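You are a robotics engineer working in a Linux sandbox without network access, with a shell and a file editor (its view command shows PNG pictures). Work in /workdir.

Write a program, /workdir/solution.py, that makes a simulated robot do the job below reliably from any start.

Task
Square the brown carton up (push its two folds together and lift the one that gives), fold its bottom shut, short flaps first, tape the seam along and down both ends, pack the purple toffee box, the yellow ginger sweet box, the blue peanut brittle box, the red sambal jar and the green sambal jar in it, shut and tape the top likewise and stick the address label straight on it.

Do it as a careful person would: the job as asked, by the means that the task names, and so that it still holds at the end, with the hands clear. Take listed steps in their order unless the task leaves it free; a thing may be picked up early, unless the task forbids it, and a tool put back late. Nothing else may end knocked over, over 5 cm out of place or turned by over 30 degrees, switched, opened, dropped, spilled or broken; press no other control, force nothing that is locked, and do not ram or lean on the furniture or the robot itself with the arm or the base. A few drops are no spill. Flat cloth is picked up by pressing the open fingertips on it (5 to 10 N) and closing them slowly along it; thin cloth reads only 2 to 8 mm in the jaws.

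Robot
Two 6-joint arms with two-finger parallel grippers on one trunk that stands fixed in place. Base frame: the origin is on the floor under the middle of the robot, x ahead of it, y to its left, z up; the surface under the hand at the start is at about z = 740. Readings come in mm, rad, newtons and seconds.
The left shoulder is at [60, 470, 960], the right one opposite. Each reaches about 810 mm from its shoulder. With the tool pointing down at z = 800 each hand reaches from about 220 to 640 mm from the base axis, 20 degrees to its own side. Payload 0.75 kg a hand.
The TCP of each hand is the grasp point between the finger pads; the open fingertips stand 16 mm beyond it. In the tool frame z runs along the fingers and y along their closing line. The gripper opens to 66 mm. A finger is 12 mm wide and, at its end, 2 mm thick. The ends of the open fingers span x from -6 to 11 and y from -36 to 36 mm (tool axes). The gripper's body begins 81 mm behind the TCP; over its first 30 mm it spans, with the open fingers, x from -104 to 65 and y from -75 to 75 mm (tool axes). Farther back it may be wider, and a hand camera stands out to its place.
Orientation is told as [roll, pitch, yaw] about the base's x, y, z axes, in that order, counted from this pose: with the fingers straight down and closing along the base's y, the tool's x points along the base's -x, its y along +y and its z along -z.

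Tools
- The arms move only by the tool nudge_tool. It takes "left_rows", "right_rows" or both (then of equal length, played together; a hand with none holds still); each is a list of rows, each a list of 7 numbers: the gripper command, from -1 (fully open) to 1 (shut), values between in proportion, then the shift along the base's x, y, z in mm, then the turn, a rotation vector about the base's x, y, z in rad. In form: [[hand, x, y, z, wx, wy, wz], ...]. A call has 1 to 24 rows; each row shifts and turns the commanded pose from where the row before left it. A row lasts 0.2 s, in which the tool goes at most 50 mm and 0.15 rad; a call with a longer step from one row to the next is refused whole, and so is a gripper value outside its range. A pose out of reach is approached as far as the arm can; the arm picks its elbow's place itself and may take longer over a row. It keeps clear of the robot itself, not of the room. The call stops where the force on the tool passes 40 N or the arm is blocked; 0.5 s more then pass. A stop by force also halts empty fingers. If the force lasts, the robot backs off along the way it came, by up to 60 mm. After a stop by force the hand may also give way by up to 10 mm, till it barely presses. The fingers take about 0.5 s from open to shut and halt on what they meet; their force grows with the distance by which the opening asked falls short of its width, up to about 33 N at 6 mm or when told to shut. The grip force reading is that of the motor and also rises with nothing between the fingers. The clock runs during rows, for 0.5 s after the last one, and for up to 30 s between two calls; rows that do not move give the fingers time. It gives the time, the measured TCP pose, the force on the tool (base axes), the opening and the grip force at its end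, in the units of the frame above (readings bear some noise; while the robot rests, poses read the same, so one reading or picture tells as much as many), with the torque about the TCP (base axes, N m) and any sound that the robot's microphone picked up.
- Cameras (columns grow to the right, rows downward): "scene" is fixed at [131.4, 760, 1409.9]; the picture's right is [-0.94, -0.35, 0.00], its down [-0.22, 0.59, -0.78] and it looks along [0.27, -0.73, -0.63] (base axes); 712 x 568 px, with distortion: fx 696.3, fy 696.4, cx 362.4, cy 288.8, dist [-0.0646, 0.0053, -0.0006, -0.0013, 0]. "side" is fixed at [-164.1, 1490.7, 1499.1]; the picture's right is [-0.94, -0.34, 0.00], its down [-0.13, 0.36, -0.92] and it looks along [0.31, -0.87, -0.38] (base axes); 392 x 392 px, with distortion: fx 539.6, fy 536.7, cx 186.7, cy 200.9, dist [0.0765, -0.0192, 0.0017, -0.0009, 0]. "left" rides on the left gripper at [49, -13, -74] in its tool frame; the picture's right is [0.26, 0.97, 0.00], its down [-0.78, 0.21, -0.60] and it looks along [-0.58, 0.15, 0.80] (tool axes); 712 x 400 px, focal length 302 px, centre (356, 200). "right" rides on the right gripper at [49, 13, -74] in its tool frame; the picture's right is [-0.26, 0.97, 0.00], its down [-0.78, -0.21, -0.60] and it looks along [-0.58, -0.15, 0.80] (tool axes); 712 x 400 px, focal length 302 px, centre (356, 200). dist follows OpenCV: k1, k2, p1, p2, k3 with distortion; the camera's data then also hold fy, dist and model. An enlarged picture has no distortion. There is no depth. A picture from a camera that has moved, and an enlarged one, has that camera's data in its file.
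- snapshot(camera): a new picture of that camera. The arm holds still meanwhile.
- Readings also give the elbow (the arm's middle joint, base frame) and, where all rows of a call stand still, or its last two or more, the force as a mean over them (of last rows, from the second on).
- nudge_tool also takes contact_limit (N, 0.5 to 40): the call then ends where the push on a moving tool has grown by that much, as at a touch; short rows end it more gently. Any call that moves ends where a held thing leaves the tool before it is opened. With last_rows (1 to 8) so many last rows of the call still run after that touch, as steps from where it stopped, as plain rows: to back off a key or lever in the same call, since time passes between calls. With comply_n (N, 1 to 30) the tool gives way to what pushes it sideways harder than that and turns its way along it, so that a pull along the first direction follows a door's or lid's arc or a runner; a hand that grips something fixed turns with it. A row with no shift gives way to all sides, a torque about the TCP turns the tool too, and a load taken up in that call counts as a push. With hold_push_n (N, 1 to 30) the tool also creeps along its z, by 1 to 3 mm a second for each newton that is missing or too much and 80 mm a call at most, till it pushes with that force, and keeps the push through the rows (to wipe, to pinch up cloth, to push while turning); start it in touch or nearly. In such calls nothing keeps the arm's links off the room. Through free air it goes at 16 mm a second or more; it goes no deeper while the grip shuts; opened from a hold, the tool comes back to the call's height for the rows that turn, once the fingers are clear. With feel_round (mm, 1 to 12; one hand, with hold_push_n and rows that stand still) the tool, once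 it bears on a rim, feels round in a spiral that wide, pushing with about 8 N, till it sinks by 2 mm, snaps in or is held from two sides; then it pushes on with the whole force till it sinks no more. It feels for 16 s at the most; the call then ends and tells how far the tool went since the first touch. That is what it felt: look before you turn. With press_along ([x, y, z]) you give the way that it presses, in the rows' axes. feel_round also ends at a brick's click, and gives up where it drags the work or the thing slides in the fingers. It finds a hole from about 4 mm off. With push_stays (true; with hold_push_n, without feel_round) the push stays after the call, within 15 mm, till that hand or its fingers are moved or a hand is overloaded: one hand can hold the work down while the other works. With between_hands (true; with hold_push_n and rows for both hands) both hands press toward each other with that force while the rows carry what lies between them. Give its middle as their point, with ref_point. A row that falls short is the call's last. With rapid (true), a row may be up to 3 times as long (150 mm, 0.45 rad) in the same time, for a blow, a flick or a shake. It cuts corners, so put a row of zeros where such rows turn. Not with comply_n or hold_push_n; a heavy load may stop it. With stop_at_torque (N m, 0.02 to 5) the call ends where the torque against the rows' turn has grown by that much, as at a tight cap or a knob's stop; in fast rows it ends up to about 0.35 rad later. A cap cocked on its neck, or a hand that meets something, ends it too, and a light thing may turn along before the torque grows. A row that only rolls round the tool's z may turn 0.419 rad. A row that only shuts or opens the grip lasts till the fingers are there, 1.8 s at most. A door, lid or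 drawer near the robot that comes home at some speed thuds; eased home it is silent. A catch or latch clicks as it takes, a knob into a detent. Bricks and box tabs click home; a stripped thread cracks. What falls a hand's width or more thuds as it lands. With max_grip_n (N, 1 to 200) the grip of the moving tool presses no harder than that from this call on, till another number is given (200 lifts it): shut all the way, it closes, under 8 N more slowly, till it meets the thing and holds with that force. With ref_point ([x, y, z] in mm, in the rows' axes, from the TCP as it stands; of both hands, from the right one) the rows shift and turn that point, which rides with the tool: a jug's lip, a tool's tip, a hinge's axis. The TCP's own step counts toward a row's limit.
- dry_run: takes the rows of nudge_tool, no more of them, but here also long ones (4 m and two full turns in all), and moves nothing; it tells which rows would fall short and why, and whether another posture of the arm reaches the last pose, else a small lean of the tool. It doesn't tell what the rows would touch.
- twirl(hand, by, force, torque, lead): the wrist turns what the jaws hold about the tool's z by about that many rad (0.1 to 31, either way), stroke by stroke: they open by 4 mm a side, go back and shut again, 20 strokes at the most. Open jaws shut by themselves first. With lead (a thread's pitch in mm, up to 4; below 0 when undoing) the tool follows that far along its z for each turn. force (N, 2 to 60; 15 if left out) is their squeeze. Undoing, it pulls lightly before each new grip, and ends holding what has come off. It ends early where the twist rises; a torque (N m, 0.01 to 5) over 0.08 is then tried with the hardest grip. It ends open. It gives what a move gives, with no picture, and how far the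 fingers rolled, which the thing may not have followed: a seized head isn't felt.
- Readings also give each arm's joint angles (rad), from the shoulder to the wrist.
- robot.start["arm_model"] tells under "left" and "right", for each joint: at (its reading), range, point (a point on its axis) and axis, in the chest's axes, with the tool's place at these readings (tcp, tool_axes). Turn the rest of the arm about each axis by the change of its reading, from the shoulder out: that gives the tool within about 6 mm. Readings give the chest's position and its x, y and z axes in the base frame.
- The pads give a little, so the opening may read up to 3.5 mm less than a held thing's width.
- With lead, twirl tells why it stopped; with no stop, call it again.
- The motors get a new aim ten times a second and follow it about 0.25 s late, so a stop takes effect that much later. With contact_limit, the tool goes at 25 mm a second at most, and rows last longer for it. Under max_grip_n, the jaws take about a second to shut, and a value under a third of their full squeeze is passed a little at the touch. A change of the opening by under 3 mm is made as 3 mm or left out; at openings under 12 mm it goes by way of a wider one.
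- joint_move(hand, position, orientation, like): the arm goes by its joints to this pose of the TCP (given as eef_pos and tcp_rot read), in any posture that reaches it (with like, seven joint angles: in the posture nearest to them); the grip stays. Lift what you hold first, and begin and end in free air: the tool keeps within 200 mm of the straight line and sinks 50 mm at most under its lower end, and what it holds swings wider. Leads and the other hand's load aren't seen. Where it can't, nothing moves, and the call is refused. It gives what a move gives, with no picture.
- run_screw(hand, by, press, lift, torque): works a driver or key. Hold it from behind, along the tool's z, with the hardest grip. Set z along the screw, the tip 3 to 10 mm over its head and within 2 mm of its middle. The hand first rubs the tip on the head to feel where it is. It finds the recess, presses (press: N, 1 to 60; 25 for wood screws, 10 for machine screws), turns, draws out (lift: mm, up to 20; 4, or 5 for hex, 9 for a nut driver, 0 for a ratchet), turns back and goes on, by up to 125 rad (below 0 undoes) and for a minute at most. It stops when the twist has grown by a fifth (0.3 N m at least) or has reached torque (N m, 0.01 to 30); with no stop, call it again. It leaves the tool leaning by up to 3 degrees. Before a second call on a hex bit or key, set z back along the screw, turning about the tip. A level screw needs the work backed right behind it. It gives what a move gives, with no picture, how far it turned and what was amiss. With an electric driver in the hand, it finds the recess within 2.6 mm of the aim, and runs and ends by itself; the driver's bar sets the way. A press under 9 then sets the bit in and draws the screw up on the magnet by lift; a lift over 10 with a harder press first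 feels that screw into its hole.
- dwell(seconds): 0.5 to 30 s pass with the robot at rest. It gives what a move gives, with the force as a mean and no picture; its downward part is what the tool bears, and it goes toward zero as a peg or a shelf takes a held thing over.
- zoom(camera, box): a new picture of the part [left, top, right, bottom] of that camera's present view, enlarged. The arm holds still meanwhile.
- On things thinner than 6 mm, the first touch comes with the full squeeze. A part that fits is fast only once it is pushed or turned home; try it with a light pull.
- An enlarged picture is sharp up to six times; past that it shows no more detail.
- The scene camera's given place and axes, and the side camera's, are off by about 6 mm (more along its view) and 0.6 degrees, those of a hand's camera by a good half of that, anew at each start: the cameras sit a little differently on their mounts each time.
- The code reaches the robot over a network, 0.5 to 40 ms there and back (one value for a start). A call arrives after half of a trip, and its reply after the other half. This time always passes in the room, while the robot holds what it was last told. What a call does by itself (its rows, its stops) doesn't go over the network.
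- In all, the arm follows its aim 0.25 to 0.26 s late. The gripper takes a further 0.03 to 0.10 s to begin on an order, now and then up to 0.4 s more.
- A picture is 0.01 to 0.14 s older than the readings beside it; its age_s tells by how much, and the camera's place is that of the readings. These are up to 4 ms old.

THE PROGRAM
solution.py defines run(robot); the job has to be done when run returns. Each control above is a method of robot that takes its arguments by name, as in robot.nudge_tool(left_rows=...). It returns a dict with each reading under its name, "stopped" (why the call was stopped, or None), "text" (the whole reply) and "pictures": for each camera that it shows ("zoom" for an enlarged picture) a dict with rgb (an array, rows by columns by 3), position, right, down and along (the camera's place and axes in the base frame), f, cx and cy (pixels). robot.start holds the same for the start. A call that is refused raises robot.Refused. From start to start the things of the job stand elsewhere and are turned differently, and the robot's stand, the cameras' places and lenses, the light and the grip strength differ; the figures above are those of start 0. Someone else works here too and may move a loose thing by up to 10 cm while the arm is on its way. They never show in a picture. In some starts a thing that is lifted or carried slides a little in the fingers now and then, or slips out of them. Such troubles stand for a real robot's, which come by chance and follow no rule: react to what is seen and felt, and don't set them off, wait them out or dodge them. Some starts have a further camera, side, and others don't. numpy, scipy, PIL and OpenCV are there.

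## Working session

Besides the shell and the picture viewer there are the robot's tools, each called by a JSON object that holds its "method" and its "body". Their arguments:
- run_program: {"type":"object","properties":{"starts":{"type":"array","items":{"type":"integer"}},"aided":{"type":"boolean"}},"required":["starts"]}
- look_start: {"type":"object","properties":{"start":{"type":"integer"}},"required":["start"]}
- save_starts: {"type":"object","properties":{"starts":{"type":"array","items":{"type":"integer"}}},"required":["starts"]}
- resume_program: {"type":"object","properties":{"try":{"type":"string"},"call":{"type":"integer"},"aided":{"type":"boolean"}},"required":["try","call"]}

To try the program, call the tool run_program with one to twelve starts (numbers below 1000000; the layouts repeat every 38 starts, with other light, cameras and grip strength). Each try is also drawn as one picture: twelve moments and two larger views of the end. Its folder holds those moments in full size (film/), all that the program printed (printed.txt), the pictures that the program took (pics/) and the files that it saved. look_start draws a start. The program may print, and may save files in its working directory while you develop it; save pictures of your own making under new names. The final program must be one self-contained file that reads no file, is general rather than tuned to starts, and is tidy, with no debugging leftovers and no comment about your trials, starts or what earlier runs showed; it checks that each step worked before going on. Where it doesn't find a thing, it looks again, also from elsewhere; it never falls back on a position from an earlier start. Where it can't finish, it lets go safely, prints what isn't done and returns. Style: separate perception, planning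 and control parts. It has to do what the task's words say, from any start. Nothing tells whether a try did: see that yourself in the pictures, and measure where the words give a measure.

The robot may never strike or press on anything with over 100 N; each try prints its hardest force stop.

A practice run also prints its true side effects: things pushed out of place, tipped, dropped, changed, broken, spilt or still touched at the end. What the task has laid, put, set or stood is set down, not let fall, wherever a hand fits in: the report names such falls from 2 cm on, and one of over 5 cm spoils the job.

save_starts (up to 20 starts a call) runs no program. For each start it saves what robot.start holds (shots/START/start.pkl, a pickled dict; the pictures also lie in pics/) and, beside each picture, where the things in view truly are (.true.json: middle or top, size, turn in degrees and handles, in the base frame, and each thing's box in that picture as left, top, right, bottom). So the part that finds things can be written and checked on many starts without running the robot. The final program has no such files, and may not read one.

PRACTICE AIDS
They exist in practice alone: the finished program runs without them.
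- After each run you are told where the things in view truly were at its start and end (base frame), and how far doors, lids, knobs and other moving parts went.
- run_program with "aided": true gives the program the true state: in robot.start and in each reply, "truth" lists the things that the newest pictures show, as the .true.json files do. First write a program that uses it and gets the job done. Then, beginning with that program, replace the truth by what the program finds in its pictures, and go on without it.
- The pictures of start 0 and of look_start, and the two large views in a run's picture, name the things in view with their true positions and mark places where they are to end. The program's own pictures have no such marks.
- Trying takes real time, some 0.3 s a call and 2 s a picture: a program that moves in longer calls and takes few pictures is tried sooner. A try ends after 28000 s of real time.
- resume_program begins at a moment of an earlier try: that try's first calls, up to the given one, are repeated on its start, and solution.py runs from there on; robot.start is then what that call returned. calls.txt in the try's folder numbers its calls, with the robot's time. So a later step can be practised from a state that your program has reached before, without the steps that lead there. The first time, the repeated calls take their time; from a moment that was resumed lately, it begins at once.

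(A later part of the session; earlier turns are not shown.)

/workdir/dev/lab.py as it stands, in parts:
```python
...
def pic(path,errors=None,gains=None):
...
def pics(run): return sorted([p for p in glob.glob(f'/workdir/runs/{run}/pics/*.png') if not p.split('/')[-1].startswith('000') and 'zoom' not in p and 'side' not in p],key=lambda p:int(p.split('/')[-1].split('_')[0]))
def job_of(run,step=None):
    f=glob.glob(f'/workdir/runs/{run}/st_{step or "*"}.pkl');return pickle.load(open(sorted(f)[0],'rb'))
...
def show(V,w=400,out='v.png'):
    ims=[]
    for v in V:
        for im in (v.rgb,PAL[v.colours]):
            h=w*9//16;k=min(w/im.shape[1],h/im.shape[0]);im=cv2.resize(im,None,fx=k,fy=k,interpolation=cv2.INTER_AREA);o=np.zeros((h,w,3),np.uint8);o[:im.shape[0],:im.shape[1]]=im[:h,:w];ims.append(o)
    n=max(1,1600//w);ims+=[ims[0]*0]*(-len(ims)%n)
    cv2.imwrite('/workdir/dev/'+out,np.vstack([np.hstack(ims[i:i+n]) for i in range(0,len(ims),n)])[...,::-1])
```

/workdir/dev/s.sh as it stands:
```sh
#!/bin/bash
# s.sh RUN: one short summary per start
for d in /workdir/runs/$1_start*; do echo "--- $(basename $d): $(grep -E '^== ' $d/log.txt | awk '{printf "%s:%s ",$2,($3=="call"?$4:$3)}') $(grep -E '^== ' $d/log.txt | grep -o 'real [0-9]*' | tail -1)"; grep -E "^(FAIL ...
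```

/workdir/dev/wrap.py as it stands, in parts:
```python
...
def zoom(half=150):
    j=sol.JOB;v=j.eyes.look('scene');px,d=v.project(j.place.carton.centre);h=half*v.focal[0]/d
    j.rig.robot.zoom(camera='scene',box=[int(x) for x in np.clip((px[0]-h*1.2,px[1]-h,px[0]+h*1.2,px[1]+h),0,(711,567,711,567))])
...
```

{"method": "run_program", "body": {"starts": [49,74,73,51,38,57], "aided": true}}

```text
start 49: the program ran to its end; ended at 746 s after 535 calls; force stops 0; side effects: none; picture: runs/114_start49/film.png
truly, at the start (base frame, mm): brown carton middle [439.0, -112.0, 742.0], turned -110.0 degrees; purple toffee box middle [433.0, 137.0, 756.0], turned -166.0 degrees; brown carton inside top [397.0, -97.0, 828.0], turned -110.0 degrees; yellow ginger sweet box middle [469.0, 228.0, 755.0], turned 12.0 degrees; blue peanut brittle box middle [418.0, 384.0, 757.0], turned -144.0 degrees; red sambal jar middle [593.0, 96.0, 770.0], turned 87.0 degrees; green sambal jar middle [339.0, 273.0, 770.0], turned -178.0 degrees; address label middle [660.0, -364.0, 815.0], turned -123.0 degrees; brown carton front bottom flap middle [351.0, -80.0, 742.0], turned to 0.0 degrees (shut 90.0, open 0.0); brown carton left bottom flap middle [367.0, -48.0, 749.0], turned to 0.0 degrees (shut 90.0, open 0.0); brown carton back bottom flap middle [292.0, -239.0, 752.0], turned to 0.0 degrees (shut 90.0, open 0.0); brown carton left wall middle [451.0, -80.0, 749.0], turned to 2.0 degrees (shut 90.0, open 0.0); brown carton right bottom flap middle [283.0, -273.0, 745.0], turned to -0.0 degrees (shut 90.0, open 0.0); brown carton back wall middle [379.0, -272.0, 752.0], turned to 178.0 degrees (shut 90.0, open 0.0); brown carton right wall middle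 [367.0, -305.0, 745.0], turned to 2.0 degrees (shut 90.0, open 0.0); brown carton left top flap middle [535.0, -111.0, 749.0], turned to 0.0 degrees (shut 90.0, open 0.0)
truly, at the end (base frame, mm): brown carton middle [383.0, -15.0, 792.0], turned -180.0 degrees; purple toffee box middle [375.0, 110.0, 763.0], turned -178.0 degrees; brown carton inside top [382.0, 72.0, 748.0], turned -180.0 degrees; yellow ginger sweet box middle [363.0, 118.0, 794.0], turned -178.0 degrees; blue peanut brittle box middle [378.0, 29.0, 765.0], turned 2.0 degrees; red sambal jar middle [291.0, 128.0, 777.0], turned -7.0 degrees; green sambal jar middle [294.0, 38.0, 777.0], turned -171.0 degrees; address label middle [660.0, -364.0, 815.0], turned -123.0 degrees; red tape gun middle [487.0, -542.0, 769.0], turned 0.0 degrees; brown carton back top flap middle [376.0, 159.0, 886.0], turned to -0.3 degrees (shut 90.0, open 0.0); brown carton left top flap middle [501.0, 73.0, 882.0], turned to -0.0 degrees (shut 90.0, open 0.0); brown carton back wall middle [376.0, 159.0, 792.0], turned to 92.0 degrees (shut 90.0, open 0.0); brown carton left wall middle [501.0, 73.0, 792.0], turned to 88.0 degrees (shut 90.0, open 0.0); brown carton front top flap middle [383.0, -14.0, 886.0], turned to 0.1 degrees (shut 90.0, open 0.0)
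truly, parts that move: brown carton front bottom flap turns from 90 (shut) to 0 (open) degrees: 0 at the start, -1.5 to 90.3 on the way, 90.2 at the end; brown carton left bottom flap turns from 90 (shut) to 0 (open) degrees: 0 at the start, 0 to 147.8 on the way, 89.9 at the end; brown carton back bottom flap turns from 90 (shut) to 0 (open) degrees: 0 at the start, -2.5 to 90.3 on the way, 90.2 at the end; brown carton left wall turns from 90 (shut) to 0 (open) degrees: 2 at the start, 2 to 135 on the way, 88 at the end; brown carton right bottom flap turns from 90 (shut) to 0 (open) degrees: -0 at the start, -0 to 149.6 on the way, 89.9 at the end; brown carton back wall turns from 90 (shut) to 0 (open) degrees: 178 at the start, 45 to 178 on the way, 92 at the end; brown carton right wall turns from 90 (shut) to 0 (open) degrees: 2 at the start, 2 to 135 on the way, 88 at the end; brown carton left top flap turns from 90 (shut) to 0 (open) degrees: 0 at the start, 0 to 0 on the way, -0 at the end

start 74: the program ran to its end; ended at 204 s after 154 calls; force stops 1, the hardest at 43 N; side effects: paket back is still touched; paket left is still touched; picture: runs/114_start74/film.png
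truly, at the start (base frame, mm): brown carton middle [413.0, -6.0, 742.0], turned -103.0 degrees; purple toffee box middle [412.0, 224.0, 756.0], turned 92.0 degrees; brown carton inside top [369.0, 4.0, 828.0], turned -103.0 degrees; yellow ginger sweet box middle [521.0, 357.0, 755.0], turned -32.0 degrees; blue peanut brittle box middle [604.0, 27.0, 757.0], turned -124.0 degrees; red sambal jar middle [366.0, 361.0, 770.0], turned -142.0 degrees; green sambal jar middle [269.0, 328.0, 770.0], turned 25.0 degrees; address label middle [618.0, -253.0, 815.0], turned -85.0 degrees; red tape gun middle [439.0, -422.0, 769.0], turned 4.0 degrees; brown carton left bottom flap middle [333.0, 48.0, 749.0], turned to 0.0 degrees (shut 90.0, open 0.0); brown carton left wall middle [420.0, 28.0, 749.0], turned to 2.0 degrees (shut 90.0, open 0.0); brown carton left top flap middle [508.0, 8.0, 749.0], turned to 0.0 degrees (shut 90.0, open 0.0); brown carton front bottom flap middle [321.0, 15.0, 742.0], turned to 0.0 degrees (shut 90.0, open 0.0)
truly, at the end (base frame, mm): brown carton middle [402.0, 1.0, 742.0], turned -96.0 degrees; purple toffee box middle [457.0, 488.0, 756.0], turned 0.0 degrees; brown carton inside top [358.0, 5.0, 829.0], turned -96.0 degrees; yellow ginger sweet box middle [521.0, 357.0, 755.0], turned -32.0 degrees; blue peanut brittle box middle [327.0, 503.0, 762.0], turned -179.0 degrees; red sambal jar middle [366.0, 399.0, 770.0], turned -142.0 degrees; green sambal jar middle [269.0, 328.0, 770.0], turned 25.0 degrees; address label middle [618.0, -253.0, 815.0], turned -85.0 degrees; brown carton left wall middle [406.0, 36.0, 749.0], turned to 2.0 degrees (shut 90.0, open 0.0); brown carton right wall middle [380.0, -203.0, 744.0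], turned to 2.0 degrees (shut 90.0, open 0.0); brown carton back wall middle [384.0, -168.0, 751.0], turned to 178.0 degrees (shut 90.0, open 0.0); brown carton left bottom flap middle [317.0, 45.0, 749.0], turned to 0.0 degrees (shut 90.0, open 0.0); brown carton right bottom flap middle [290.0, -193.0, 744.0], turned to -0.0 degrees (shut 90.0, open 0.0); brown carton left top flap middle [495.0, 26.0, 749.0], turned to 0.2 degrees (shut 90.0, open 0.0); brown carton right top flap middle [469.0, -213.0, 744.0], turned to -0.0 degrees (shut 90.0, open 0.0); brown carton back bottom flap middle [290.0, -158.0, 751.0], turned to 0.0 degrees (shut 90.0, open 0.0)
truly, parts that move: brown carton left bottom flap turns from 90 (shut) to 0 (open) degrees: 0 at the start, 0 to 0 on the way, 0 at the end; brown carton left wall turns from 90 (shut) to 0 (open) degrees: 2 at the start, 2 to 2 on the way, 2 at the end; brown carton left top flap turns from 90 (shut) to 0 (open) degrees: 0 at the start, 0 to 0.4 on the way, 0.2 at the end; brown carton front bottom flap turns from 90 (shut) to 0 (open) degrees: 0 at the start, 0 to 0 on the way, 0 at the end; brown carton front top flap turns from 90 (shut) to 0 (open) degrees: 0 at the start, 0 to 0 on the way, -0 at the end; brown carton back wall turns from 90 (shut) to 0 (open) degrees: 178 at the start, 178 to 178 on the way, 178 at the end; brown carton right top flap turns from 90 (shut) to 0 (open) degrees: -0 at the start, -0 to -0 on the way, -0 at the end; brown carton right wall turns from 90 (shut) to 0 (open) degrees: 2 at the start, 2 to 2 on the way, 2 at the end

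start 73: the program ran to its end; ended at 1014 s after 767 calls; force stops 2, the hardest at 44 N; side effects: none; picture: runs/114_start73/film.png
truly, at the start (base frame, mm): brown carton middle [376.0, 137.0, 742.0], turned -72.0 degrees; purple toffee box middle [494.0, 465.0, 756.0], turned 24.0 degrees; brown carton inside top [333.0, 123.0, 828.0], turned -72.0 degrees; yellow ginger sweet box middle [463.0, 353.0, 755.0], turned -132.0 degrees; blue peanut brittle box middle [612.0, 131.0, 757.0], turned 93.0 degrees; red sambal jar middle [340.0, 405.0, 770.0], turned -91.0 degrees; green sambal jar middle [613.0, 355.0, 770.0], turned 176.0 degrees; address label middle [673.0, -199.0, 815.0], turned -107.0 degrees; brown carton back bottom flap middle [339.0, -54.0, 752.0], turned to 0.0 degrees (shut 90.0, open 0.0); brown carton back wall middle [428.0, -24.0, 752.0], turned to 178.0 degrees (shut 90.0, open 0.0); brown carton right bottom flap middle [354.0, -86.0, 745.0], turned to -0.0 degrees (shut 90.0, open 0.0); brown carton back top flap middle [518.0, 5.0, 752.0], turned to 0.0 degrees (shut 90.0, open 0.0); brown carton front bottom flap middle [287.0, 108.0, 742.0], turned to 0.0 degrees (shut 90.0, open 0.0); brown carton left bottom flap middle [279.0, 143.0, 749.0], turned to 0.0 degrees (shut 90.0, open 0.0); red tape gun middle [431.0, -238.0, 769.0], turned 23.0 degrees; brown carton left wall middle [365.0, 170.0, 749.0], turned to 2.0 degrees (shut 90.0, open 0.0)
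truly, at the end (base frame, mm): purple toffee box middle [384.0, 6.0, 763.0], turned 144.0 degrees; brown carton inside top [365.0, -30.0, 748.0], turned 142.0 degrees; yellow ginger sweet box middle [378.0, 20.0, 794.0], turned -35.0 degrees; blue peanut brittle box middle [337.0, -62.0, 765.0], turned 144.0 degrees; red sambal jar middle [324.0, 67.0, 777.0], turned -80.0 degrees; green sambal jar middle [269.0, -12.0, 777.0], turned -85.0 degrees; address label middle [649.0, -319.0, 740.0], turned -13.0 degrees; label feeder middle [702.0, -210.0, 777.0], turned -103.0 degrees; red tape gun middle [459.0, -263.0, 769.0], turned 24.0 degrees; brown carton left wall middle [459.0, -103.0, 792.0], turned to 87.9 degrees (shut 90.0, open 0.0); brown carton left top flap middle [424.0, -77.0, 839.0], turned to 90.0 degrees (shut 90.0, open 0.0); brown carton left bottom flap middle [424.0, -77.0, 745.0], turned to 89.7 degrees (shut 90.0, open 0.0); brown carton right top flap middle [301.0, 22.0, 839.0], turned to 90.0 degrees (shut 90.0, open 0.0); brown carton back top flap middle [387.0, 8.0, 843.0], turned to 90.3 degrees (shut 90.0, open 0.0); brown carton back wall middle [414.0, 42.0, 792.0], turned to 92.1 degrees (shut 90.0, open 0.0)
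truly, parts that move: brown carton back bottom flap turns from 90 (shut) to 0 (open) degrees: 0 at the start, -2.4 to 90.3 on the way, 90 at the end; brown carton back wall turns from 90 (shut) to 0 (open) degrees: 178 at the start, 45 to 178 on the way, 92.1 at the end; brown carton right bottom flap turns from 90 (shut) to 0 (open) degrees: -0 at the start, -0 to 149.9 on the way, 89.7 at the end; brown carton back top flap turns from 90 (shut) to 0 (open) degrees: 0 at the start, -1.1 to 90.3 on the way, 90.3 at the end; brown carton front bottom flap turns from 90 (shut) to 0 (open) degrees: 0 at the start, 0 to 90.3 on the way, 90 at the end; brown carton left bottom flap turns from 90 (shut) to 0 (open) degrees: 0 at the start, 0 to 150.1 on the way, 89.7 at the end; brown carton left wall turns from 90 (shut) to 0 (open) degrees: 2 at the start, 2 to 135 on the way, 87.9 at the end; brown carton left top flap turns from 90 (shut) to 0 (open) degrees: 0 at the start, 0 to 145.2 on the way, 90 at the end

start 51: the program ran to its end; ended at 1090 s after 803 calls; force stops 0; side effects: none; picture: runs/114_start51/film.png
truly, at the start (base frame, mm): brown carton middle [359.0, -17.0, 742.0], turned -79.0 degrees; purple toffee box middle [266.0, 333.0, 756.0], turned 169.0 degrees; brown carton inside top [316.0, -26.0, 828.0], turned -79.0 degrees; yellow ginger sweet box middle [445.0, 317.0, 755.0], turned 28.0 degrees; blue peanut brittle box middle [545.0, -91.0, 757.0], turned -72.0 degrees; red sambal jar middle [485.0, 196.0, 770.0], turned 5.0 degrees; green sambal jar middle [251.0, 209.0, 770.0], turned -152.0 degrees; address label middle [588.0, -410.0, 815.0], turned -89.0 degrees; brown carton left top flap middle [441.0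, 34.0, 749.0], turned to 0.0 degrees (shut 90.0, open 0.0); brown carton left wall middle [353.0, 17.0, 749.0], turned to 2.0 degrees (shut 90.0, open 0.0); brown carton back wall middle [392.0, -184.0, 752.0], turned to 178.0 degrees (shut 90.0, open 0.0); brown carton back bottom flap middle [299.0, -202.0, 752.0], turned to 0.0 degrees (shut 90.0, open 0.0); brown carton front bottom flap middle [267.0, -35.0, 742.0], turned to 0.0 degrees (shut 90.0, open 0.0); brown carton left bottom flap middle [264.0, 0.0, 749.0], turned to 0.0 degrees (shut 90.0, open 0.0); brown carton right bottom flap middle [310.0, -236.0, 745.0], turned to -0.0 degrees (shut 90.0, open 0.0); brown carton back top flap middle [484.0, -166.0, 752.0], turned to 0.0 degrees (shut 90.0, open 0.0)
truly, at the end (base frame, mm): brown carton middle [350.0, -162.0, 792.0], turned 142.0 degrees; purple toffee box middle [417.0, -59.0, 763.0], turned -34.0 degrees; brown carton inside top [402.0, -93.0, 748.0], turned 142.0 degrees; yellow ginger sweet box middle [415.0, -45.0, 794.0], turned -35.0 degrees; blue peanut brittle box middle [373.0, -127.0, 765.0], turned 144.0 degrees; red sambal jar middle [364.0, 4.0, 777.0], turned 168.0 degrees; green sambal jar middle [308.0, -69.0, 777.0], turned -54.0 degrees; address label middle [366.0, -141.0, 845.0], turned 68.0 degrees; red tape gun middle [367.0, -567.0, 769.0], turned -5.0 degrees; brown carton front top flap middle [376.0, -128.0, 843.0], turned to 90.3 degrees (shut 90.0, open 0.0); brown carton left top flap middle [461.0, -140.0, 839.0], turned to 90.0 degrees (shut 90.0, open 0.0); label feeder middle [614.0, -409.0, 777.0], turned -89.0 degrees; brown carton left wall middle [497.0, -165.0, 792.0], turned to 87.8 degrees (shut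 90.0, open 0.0); brown carton back top flap middle [424.0, -54.0, 843.0], turned to 90.2 degrees (shut 90.0, open 0.0); brown carton front bottom flap middle [376.0, -128.0, 742.0], turned to 90.0 degrees (shut 90.0, open 0.0); brown carton right top flap middle [338.0, -42.0, 839.0], turned to 90.0 degrees (shut 90.0, open 0.0)
truly, parts that move: brown carton left top flap turns from 90 (shut) to 0 (open) degrees: 0 at the start, 0 to 148 on the way, 90 at the end; brown carton left wall turns from 90 (shut) to 0 (open) degrees: 2 at the start, 2 to 135 on the way, 87.8 at the end; brown carton back wall turns from 90 (shut) to 0 (open) degrees: 178 at the start, 45 to 178 on the way, 92.2 at the end; brown carton back bottom flap turns from 90 (shut) to 0 (open) degrees: 0 at the start, -2.7 to 90.3 on the way, 90 at the end; brown carton front bottom flap turns from 90 (shut) to 0 (open) degrees: 0 at the start, -2.1 to 90.3 on the way, 90 at the end; brown carton left bottom flap turns from 90 (shut) to 0 (open) degrees: 0 at the start, 0 to 147.9 on the way, 89.7 at the end; brown carton right bottom flap turns from 90 (shut) to 0 (open) degrees: -0 at the start, -0 to 146.3 on the way, 89.9 at the end; brown carton back top flap turns from 90 (shut) to 0 (open) degrees: 0 at the start, -0.5 to 90.3 on the way, 90.2 at the end

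start 38: the program ran to its end; ended at 1031 s after 781 calls; force stops 0; side effects: none; picture: runs/114_start38/film.png
truly, at the start (base frame, mm): brown carton middle [365.0, -15.0, 742.0], turned -90.0 degrees; purple toffee box middle [563.0, 90.0, 756.0], turned 173.0 degrees; brown carton inside top [320.0, -15.0, 828.0], turned -90.0 degrees; yellow ginger sweet box middle [570.0, 3.0, 755.0], turned 31.0 degrees; blue peanut brittle box middle [345.0, 196.0, 757.0], turned -42.0 degrees; red sambal jar middle [239.0, 319.0, 770.0], turned 177.0 degrees; green sambal jar middle [368.0, 352.0, 770.0], turned 102.0 degrees; address label middle [585.0, -350.0, 815.0], turned -90.0 degrees; brown carton back wall middle [365.0, -185.0, 752.0], turned to 178.0 degrees (shut 90.0, open 0.0); brown carton back bottom flap middle [271.0, -185.0, 752.0], turned to 0.0 degrees (shut 90.0, open 0.0); brown carton left wall middle [365.0, 20.0, 749.0], turned to 2.0 degrees (shut 90.0, open 0.0); brown carton front bottom flap middle [271.0, -15.0, 742.0], turned to 0.0 degrees (shut 90.0, open 0.0); brown carton left bottom flap middle [275.0, 20.0, 749.0], turned to 0.0 degrees (shut 90.0, open 0.0); brown carton right wall middle [365.0, -220.0, 745.0], turned to 2.0 degrees (shut 90.0, open 0.0); brown carton back top flap middle [459.0, -185.0, 752.0], turned to 0.0 degrees (shut 90.0, open 0.0); brown carton right bottom flap middle [275.0, -220.0, 745.0], turned to -0.0 degrees (shut 90.0, open 0.0)
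truly, at the end (base frame, mm): brown carton middle [350.0, -173.0, 792.0], turned 142.0 degrees; purple toffee box middle [420.0, -70.0, 763.0], turned 144.0 degrees; brown carton inside top [403.0, -104.0, 748.0], turned 142.0 degrees; yellow ginger sweet box middle [417.0, -57.0, 794.0], turned 144.0 degrees; blue peanut brittle box middle [371.0, -137.0, 765.0], turned -37.0 degrees; red sambal jar middle [363.0, -8.0, 777.0], turned 137.0 degrees; green sambal jar middle [302.0, -91.0, 777.0], turned 117.0 degrees; address label middle [693.0, -422.0, 786.0], turned 34.0 degrees; label feeder middle [611.0, -350.0, 777.0], turned -90.0 degrees; brown carton left wall middle [498.0, -177.0, 792.0], turned to 88.1 degrees (shut 90.0, open 0.0); brown carton left top flap middle [463.0, -152.0, 838.0], turned to 91.0 degrees (shut 90.0, open 0.0); red tape gun middle [385.0, -477.0, 769.0], turned 3.0 degrees; brown carton left bottom flap middle [463.0, -152.0, 745.0], turned to 89.7 degrees (shut 90.0, open 0.0); brown carton front top flap middle [377.0, -139.0, 843.0], turned to 90.2 degrees (shut 90.0, open 0.0); brown carton back top flap middle [426.0, -66.0, 843.0], turned to 90.3 degrees (shut 90.0, open 0.0); brown carton back wall middle [452.0, -32.0, 792.0], turned to 91.9 degrees (shut 90.0, open 0.0)
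truly, parts that move: brown carton back wall turns from 90 (shut) to 0 (open) degrees: 178 at the start, 45 to 178 on the way, 91.9 at the end; brown carton back bottom flap turns from 90 (shut) to 0 (open) degrees: 0 at the start, -2.7 to 90.4 on the way, 90 at the end; brown carton left wall turns from 90 (shut) to 0 (open) degrees: 2 at the start, 2 to 135 on the way, 88.1 at the end; brown carton front bottom flap turns from 90 (shut) to 0 (open) degrees: 0 at the start, -0.6 to 90.3 on the way, 90.2 at the end; brown carton left bottom flap turns from 90 (shut) to 0 (open) degrees: 0 at the start, 0 to 150.2 on the way, 89.7 at the end; brown carton right wall turns from 90 (shut) to 0 (open) degrees: 2 at the start, 2 to 135 on the way, 88.1 at the end; brown carton back top flap turns from 90 (shut) to 0 (open) degrees: 0 at the start, -3.1 to 90.3 on the way, 90.3 at the end; brown carton right bottom flap turns from 90 (shut) to 0 (open) degrees: -0 at the start, -0 to 148.1 on the way, 89.7 at the end

start 57: the program ran to its end; ended at 1065 s after 798 calls; force stops 0; side effects: paket label is still touched; picture: runs/114_start57/film.png
truly, at the start (base frame, mm): brown carton middle [441.0, -87.0, 742.0], turned -94.0 degrees; purple toffee box middle [570.0, 316.0, 756.0], turned -124.0 degrees; brown carton inside top [396.0, -84.0, 828.0], turned -94.0 degrees; yellow ginger sweet box middle [499.0, 149.0, 755.0], turned -17.0 degrees; blue peanut brittle box middle [615.0, 86.0, 757.0], turned -154.0 degrees; red sambal jar middle [367.0, 102.0, 770.0], turned 13.0 degrees; green sambal jar middle [440.0, 253.0, 770.0], turned -59.0 degrees; address label middle [729.0, -443.0, 815.0], turned -57.0 degrees; brown carton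 left bottom flap middle [354.0, -45.0, 749.0], turned to 0.0 degrees (shut 90.0, open 0.0); brown carton left wall middle [443.0, -52.0, 749.0], turned to 2.0 degrees (shut 90.0, open 0.0); brown carton front bottom flap middle [347.0, -80.0, 742.0], turned to 0.0 degrees (shut 90.0, open 0.0); brown carton back bottom flap middle [335.0, -250.0, 752.0], turned to 0.0 degrees (shut 90.0, open 0.0); brown carton right bottom flap middle [337.0, -285.0, 745.0], turned to -0.0 degrees (shut 90.0, open 0.0); brown carton back wall middle [429.0, -256.0, 752.0], turned to 178.0 degrees (shut 90.0, open 0.0); brown carton left top flap middle [533.0, -58.0, 749.0], turned to 0.0 degrees (shut 90.0, open 0.0); brown carton right wall middle [426.0, -292.0, 745.0], turned to 2.0 degrees (shut 90.0, open 0.0)
truly, at the end (base frame, mm): brown carton middle [357.0, -163.0, 792.0], turned 143.0 degrees; purple toffee box middle [427.0, -58.0, 763.0], turned -36.0 degrees; brown carton inside top [409.0, -94.0, 748.0], turned 143.0 degrees; yellow ginger sweet box middle [422.0, -47.0, 794.0], turned -35.0 degrees; blue peanut brittle box middle [378.0, -124.0, 765.0], turned -36.0 degrees; red sambal jar middle [366.0, 3.0, 777.0], turned -96.0 degrees; green sambal jar middle [311.0, -80.0, 777.0], turned 25.0 degrees; address label middle [420.0, 381.0, 1029.0], turned -86.0 degrees; red tape gun middle [481.0, -513.0, 769.0], turned 15.0 degrees; brown carton front top flap middle [383.0, -128.0, 843.0], turned to 90.1 degrees (shut 90.0, open 0.0); brown carton left top flap middle [469.0, -140.0, 839.0], turned to 89.8 degrees (shut 90.0, open 0.0); brown carton left wall middle [504.0, -165.0, 792.0], turned to 87.8 degrees (shut 90.0, open 0.0); brown carton back top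 flap middle [431.0, -55.0, 843.0], turned to 90.0 degrees (shut 90.0, open 0.0); brown carton front bottom flap middle [383.0, -128.0, 742.0], turned to 90.0 degrees (shut 90.0, open 0.0); brown carton right top flap middle [345.0, -43.0, 839.0], turned to 89.8 degrees (shut 90.0, open 0.0); brown carton left bottom flap middle [469.0, -140.0, 745.0], turned to 89.7 degrees (shut 90.0, open 0.0)
truly, parts that move: brown carton left bottom flap turns from 90 (shut) to 0 (open) degrees: 0 at the start, 0 to 149.2 on the way, 89.7 at the end; brown carton left wall turns from 90 (shut) to 0 (open) degrees: 2 at the start, 2 to 135 on the way, 87.8 at the end; brown carton front bottom flap turns from 90 (shut) to 0 (open) degrees: 0 at the start, 0 to 90.4 on the way, 90 at the end; brown carton back bottom flap turns from 90 (shut) to 0 (open) degrees: 0 at the start, -2.2 to 90.3 on the way, 90 at the end; brown carton right bottom flap turns from 90 (shut) to 0 (open) degrees: -0 at the start, -0 to 147.5 on the way, 89.7 at the end; brown carton back wall turns from 90 (shut) to 0 (open) degrees: 178 at the start, 45 to 178 on the way, 92.2 at the end; brown carton left top flap turns from 90 (shut) to 0 (open) degrees: 0 at the start, 0 to 144.7 on the way, 89.8 at the end; brown carton right wall turns from 90 (shut) to 0 (open) degrees: 2 at the start, 2 to 135 on the way, 87.8 at the end
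```

```bash
cd /workdir; bash dev/s.sh 114 220 4; grep -h "stuck\|sheet" runs/114*/log.txt | cut -c1-200
```

```text
--- 114_start38: survey:59 clear_room:128 square_up:199 stand_up:216 shut_bottom:281 tape:384 turn_over:432 pack:510 bring_back:532 shut_top:597 tape_top:713 fail:780  real 1597
FAIL Trouble('the label could not be taken') @ take_label:2490
--- 114_start49: survey:59 clear_room:120 square_up:191 stand_up:206 shut_bottom:270 tape:364 turn_over:413 fail:534  real 919
FAIL Trouble('the yellow ginger sweet box was lost') @ pack:2432 > pack_one:2467 > inspect:1839 > find_again:1821
--- 114_start51: survey:59 clear_room:125 square_up:194 stand_up:207 shut_bottom:271 tape:377 turn_over:446 pack:533 bring_back:556 shut_top:620 tape_top:722 take_label:765 stick_label:796 fail:802  real 1789
FAIL Trouble('the carton was not seen where it should be') @ check_label:2532 > see_carton:2072
--- 114_start57: survey:59 clear_room:156 square_up:224 stand_up:237 shut_bottom:301 tape:395 turn_over:443 pack:532 bring_back:554 shut_top:619 tape_top:714 take_label:753 stick_label:790 fail:797  real 1742
  seen purple toffee box (array([594.4, 236.8, 740. ]), array([105.,  48.,  32.]), 54) [600.0, 237.0, 756.0] -126.0 0 True
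  seen blue peanut brittle box (array([610.5,  85.5, 740. ]), array([95., 45., 35.]), 26) [615.0, 86.0, 757.0] -154.0 0 True
  seen blue peanut brittle box (array([567. , 115.9, 740. ]), array([95., 45., 35.]), 14) [572.0, 116.0, 757.0] -166.0 0 True
FAIL Trouble('the label is not seen to lie straight on the carton') @ check_label:2539
--- 114_start73: survey:59 clear_room:85 square_up:196 stand_up:209 shut_bottom:275 tape:384 turn_over:434 pack:523 bring_back:546 shut_top:612 tape_top:714 fail:766  real 1606
  [109] stopped in row 1 (right hand): the force on the tool passed its limit at 40 N 
  [122] stopped in row 1 (right hand): the force on the tool passed its limit at 44 N 
  [368]  right hand : row 19 (row 19: the arm can't take that pose from this posture; short by 16.0 mm and 0.07 rad)
FAIL Trouble('the label could not be taken') @ take_label:2490
--- 114_start74: survey:59 clear_room:142 fail:153  real 307
  seen blue peanut brittle box (array([572.2,  63.4, 752. ]), array([95., 45., 35.]), 82) [569.0, 60.0, 757.0] -98.0 0 True
  seen blue peanut brittle box (array([535.9,  83.2, 740. ]), array([95., 45., 35.]), 85) [541.0, 81.0, 768.0] -95.0 57 True
  [151] stopped in row 1 (right hand): the force on the tool passed its limit at 43 N 
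FAIL Touch('an arm could not go on: stopped in row 1 (right hand): the force on the tool passed its limit at 43 N 
   sheet 70.0 0.26 [array([15. ,  0.3]), array([15. ,  0.9]), array([40. ,  0.2])]
   sheet 246.0 0.33 [array([9. , 0.9]), array([48.,  1.]), array([189. ,   0.3])]
   sheet 407.0 0.25 [array([9. , 0.1]), array([15. ,  0.1]), array([383. ,   0.3])]
   sheet 56.0 0.19 [array([35.,  1.]), array([21. ,  0.9]), array([0., 0.])]
   sheet 2662.0 0.78 [array([238.,   1.]), array([330.,   1.]), array([2094. ,    0.7])]
   sheet 1098.0 1.0 [array([82.,  1.]), array([322.,   1.]), array([694.,   1.])]
   stuck False (np.float64(0.0), np.float64(0.0)) [  0. -42.  53.] 0.0
   sheet 254.0 0.35 [array([103. ,   0.2]), array([151.,   1.]), array([0., 0.])]
   sheet 64.0 0.12 [array([43. ,  0.1]), array([21. ,  0.6]), array([0., 0.])]
```

```bash
cd /workdir; for s in 38 73 51 57; do echo $s; sed -n '/^== tape_top/,$p' runs/114_start$s/log.txt | grep -v "M\[\|^T\[\|sheet\|^== " | cut -c1-130; done; python3 - <<'E'
import glob,cv2,numpy as np
rows=[]
for s in (38,73,51,57):
    P=sorted(glob.glob(f'/workdir/runs/114_start{s}/pics/*zoom.png'),key=lambda p:int(p.split('/')[-1].split('_')[0]))
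    ims=[cv2.resize(cv2.imread(p),(380,310)) for p in P[-4:]];ims+=[ims[0]*0]*(4-len(ims));rows.append(np.hstack(ims))
cv2.imwrite('/workdir/dev/v.png',np.vstack(rows))
E
```

```text
38
   label [ 591.4 -344.2  740. ] -89.27 (np.float64(18579.0), np.float64(0.9979695758575332))
  up R [ 529 -347  949] [-2  2 -1] [ 2  0 -1] w0.0 [ 553 -354  916] -90.0 47 [876.0, 956.0]  [ 611 -350  777] 
   label [ 636.5 -368.6  740. ] -12.61 (np.float64(9279.0), np.float64(0.8092339349048048))
   label [ 673.3 -392.7  740. ] -41.63 (np.float64(9475.0), np.float64(0.6484573898445684))
   label [ 738.7 -431.9  740. ] -79.09 (np.float64(14423.0), np.float64(0.9226409420970345))
  up R [ 675 -440  943] [ 0 -4  4] [ 3  1 -2] w0.0 [ 693 -422  786] 34.0 125 [740.0, 832.0]  [ 611 -350  777] 
   label [ 671.6 -381.8  740. ] -134.59 (np.float64(7597.0), np.float64(0.6705799262072677))
   label [ 664.2 -373.8  740. ] -139.23 (np.float64(4194.0), np.float64(0.5661982094591007))
  LAG right 72
  up R [ 617 -336  890] [ 5 11 58] [ 0  0 -2] w0.0 [ 693 -422  786] 34.0 126 [740.0, 832.0]  [ 611 -350  777] 
FAIL Trouble('the label could not be taken') @ take_label:2490
73
   label [ 668.6 -207.2  740. ] 76.5 (np.float64(16910.0), np.float64(0.9917946731742776))
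   label [ 678.4 -238.8  740. ] 63.79 (np.float64(6566.0), np.float64(0.7932155050069594))
   label [ 663.6 -259.   740. ] 67.87 (np.float64(11217.0), np.float64(0.8286790773080992))
   label [ 657.1 -312.2  740. ] -13.43 (np.float64(13633.0), np.float64(0.750178836396887))
  up R [ 641 -377  945] [1 1 3] [ 1  0 -2] w0.0 [ 649 -319  740] -13.0 0 [740.0, 741.0]  [ 702 -210  777] 
   label [ 643.  -323.4  740. ] -23.51 (np.float64(10642.0), np.float64(0.6844170040059324))
  up R [ 618 -385  944] [-1  2  4] [ 1  0 -2] w0.0 [ 649 -319  740] -13.0 0 [740.0, 741.0]  [ 702 -210  777] 
FAIL Trouble('the label could not be taken') @ take_label:2490
51
   label [ 585.9 -410.6  740. ] -89.02 (np.float64(18802.0), np.float64(0.9978770830972019))
  up R [ 520 -412  946] [ 1 -1  1] [ 2  0 -1] w0.0 [ 555 -410  912] -89.0 47 [873.0, 952.0]  [ 614 -409  777] 
   label [ 606.6 -436.   740. ] -33.15 (np.float64(16314.0), np.float64(0.9729246181978367))
   label [ 623.6 -469.4  740. ] -35.58 (np.float64(15523.0), np.float64(0.9469054618600392))
   label [ 645.1 -523.5  740. ] -16.58 (np.float64(9959.0), np.float64(0.6978634543050712))
  up R [ 627 -588  953] [-1  2 -5] [-6  2  0] w0.0 [ 623 -552  919] -1.0 46 [875.0, 963.0]  [ 614 -409  777] 
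  flat R [ 406 -154  861] [-1  0 -7] [-4 -3  8] w0.0 [ 362 -139  858] 68.0 9 [845.0, 872.0]  [ 614 -409  777] 
FAIL Trouble('the carton was not seen where it should be') @ check_label:2532 > see_carton:2072
57
   label [ 724.  -443.2  740. ] -57.25 (np.float64(17891.0), np.float64(0.9900502467091995))
   label [ 730.6 -415.1  740. ] 32.53 (np.float64(15966.0), np.float64(0.9872130983713593))
   label [ 760.4 -421.4  740. ] 89.98 (np.float64(15681.0), np.float64(0.9724590852670495))
   label [ 759.8 -393.4  740. ] 35.0 (np.float64(14520.0), np.float64(0.9637338711782512))
  up R [ 718 -341  939] [1 0 7] [ 5  2 -1] w0.0 [ 719 -346  897] -165.0 90 [835.0, 959.0]  [ 751 -429  777] 
  flat R [ 411 -150  856] [ 0 -1 -2] [-5 -3  1] w0.0 [356 -68 845] 45.0 180 [845.0, 845.0]  [ 751 -429  777] 
   stuck False (np.float64(0.0), np.float64(0.0)) [  0. -42.  53.] 0.0
  end R [ 340 -417 1058] [-1  0 -2] [2 0 0] w66.0 [ 420  380 1029] -75.0 94 [985.0, 1074.0]  [ 751 -429  777] 
FAIL Trouble('the label is not seen to lie straight on the carton') @ check_label:2539
```

View /workdir/dev/v.png

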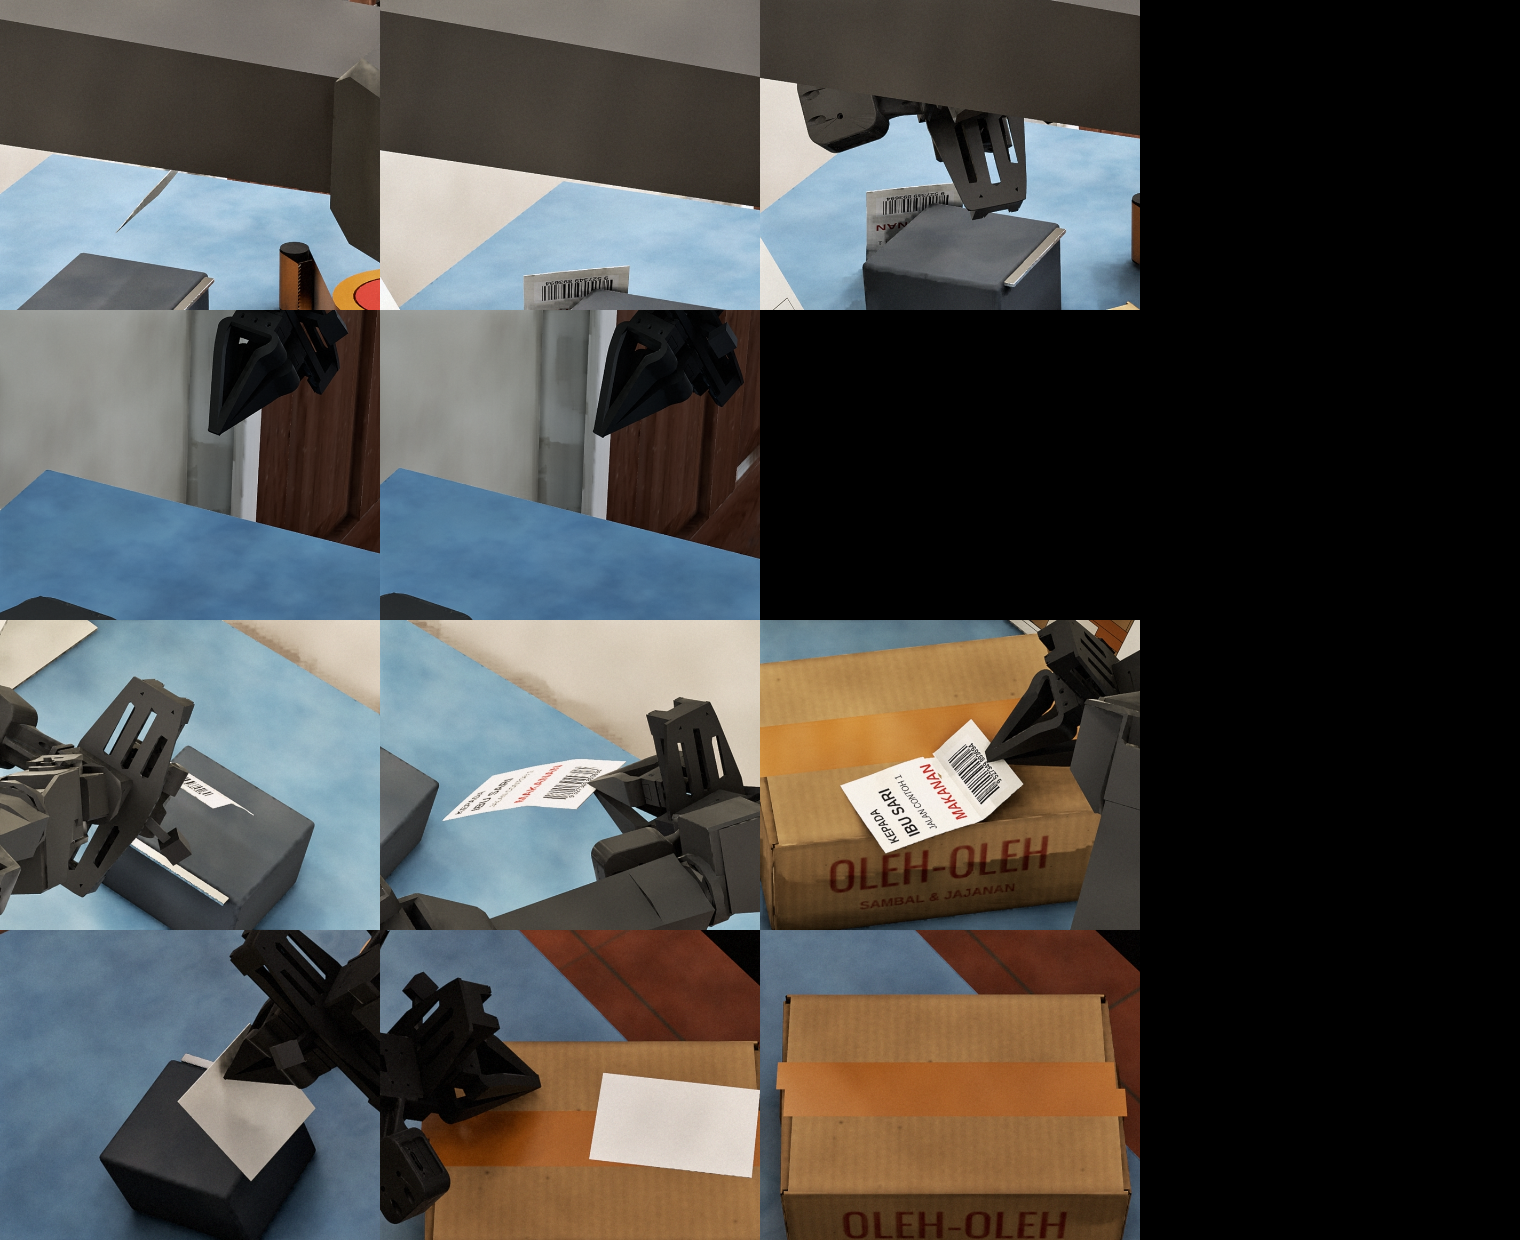

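```bash
cd /workdir; grep -h "holds" runs/114*/log.txt | awk '{printf "%s ",$2}'; echo; tail -12 runs/114_start49/log.txt | cut -c1-150; cd dev; cat > t20.py <<'E'
from lab import *
sol.DEV=sys.modules['wrap']
run='114_start49';j,n,T=job_of(run,'fail');P=pics(run);snaps=[l.split() for l in open(f'../runs/{run}/calls.txt') if 'snapshot' in l]
V=[pic(p,j.eyes.errors,j.eyes.gains) for p,s in zip(P,snaps) if int(s[0])>485 and p.endswith('left.png')][:2]
print([v.name for v in V]);show(V,400)
E
python3 t20.py; sed -n '/^== clear_room/,/^== square_up/p' ../runs/114_start73/log.txt | cut -c1-150 | head -8; grep -A12 "^14[0-9] " ../runs/114_start74/calls.txt | tail -12 | tr '\n' ';'
```

```text
2464 2300 2586 1971 1206 2518 2358 2104 1391 290 202 2380 2290 2853 2116 1300 2443 2295 2003 1578 780 2402 2189 2041 1794 874 
  purp at L[  3  34 -35]m[-1  0  1]F[ 1 -2  1] w47 [  0  34 -24] -178.0 19  T[383, -15, 792] -180/90
   holds 2104
  blue low L[ 16 -41  -8]m[-1  0 -1]F[1 1 0] w44 [ 13 -32   2] 2.0 24  T[383, -15, 792] -180/90
  blue at L[  4 -46 -29]m[-1  0 -2]F[ 1 -1  2] w44 [  1 -38 -22] 3.0 24  T[383, -15, 792] -180/90
   holds 1391
  yell low L[-16  37  23]m[ 1  0 -1]F[ 1 -1  0] w49 [-13  37  32] -178.0 22  T[383, -15, 792] -180/90
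  yell at L[-15  42   0]m[0 1 1]F[ 0 -3  5] w49 [-12  43   8] -178.0 22  T[383, -15, 792] -180/90
   holds 290
   holds 202
FAIL Trouble('the yellow ginger sweet box was lost') @ pack:2432 > pack_one:2467 > inspect:1839 > find_again:1821
== fail 534
T[383, -15, 792] -180/90 w88,88~ B 90~ 90~ 90~ 90~ T -0 0~ 0 -0
['515_left.png', '531_left.png']
== clear_room call 85 sim 129 real 214 T[376, 137, 742] -72/0 w2,2~ B 0 -0~ 0 0~ T 0 -0~ 0 0~
  [109] stopped in row 1 (right hand): the force on the tool passed its limit at 40 N (the readings are from after the stop); the commanded pose is no
  [122] stopped in row 1 (right hand): the force on the tool passed its limit at 44 N (the readings are from after the stop); the commanded pose is no
l 0 R [ 404 -193  743] [-4.9 11.3 -0.7] [ -9 -19  18] L [397 231 739] [-5  8 11] th2 t2 [403 113 746] -88.0
l 0 R [ 399 -185  743] [-0.   2.7 -0.7] [ 1 -2  5] L [395 228 739] [-3  8  5] th2 t2 [404 109 746] -89.0
l 0 R [ 398 -183  743] [ 0.5  0.9 -1. ] [ -6 -20   9] L [394 224 739] [ 1 14  3] th2 t2 [403 107 746] -89.0
l 10 R [ 397 -181  747] [ 2.1 -1.1  5.2] [  2 -16  -3] L [393 225 738] [ 4 12  3] th2 t2 [403 107 747] -89.0
l 22 R [ 399 -178  765] [-0.3 -4.1 -0.6] [  3 -16   0] L [393 226 738] [ 0 10  6] th9 t2 [403 109 746] -88.0
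143 194.0 s nudge_tool;144 194.0 s snapshot;145 194.1 s snapshot;146 194.2 s snapshot;147 197.3 s nudge_tool;148 199.6 s nudge_tool;149 201.1 s nudge_tool;150 201.8 s nudge_tool;151 202.9 s nudge_tool;152 203.6 s joint_move;153 204.3 s joint_move;154 204.3 s snapshot;
```

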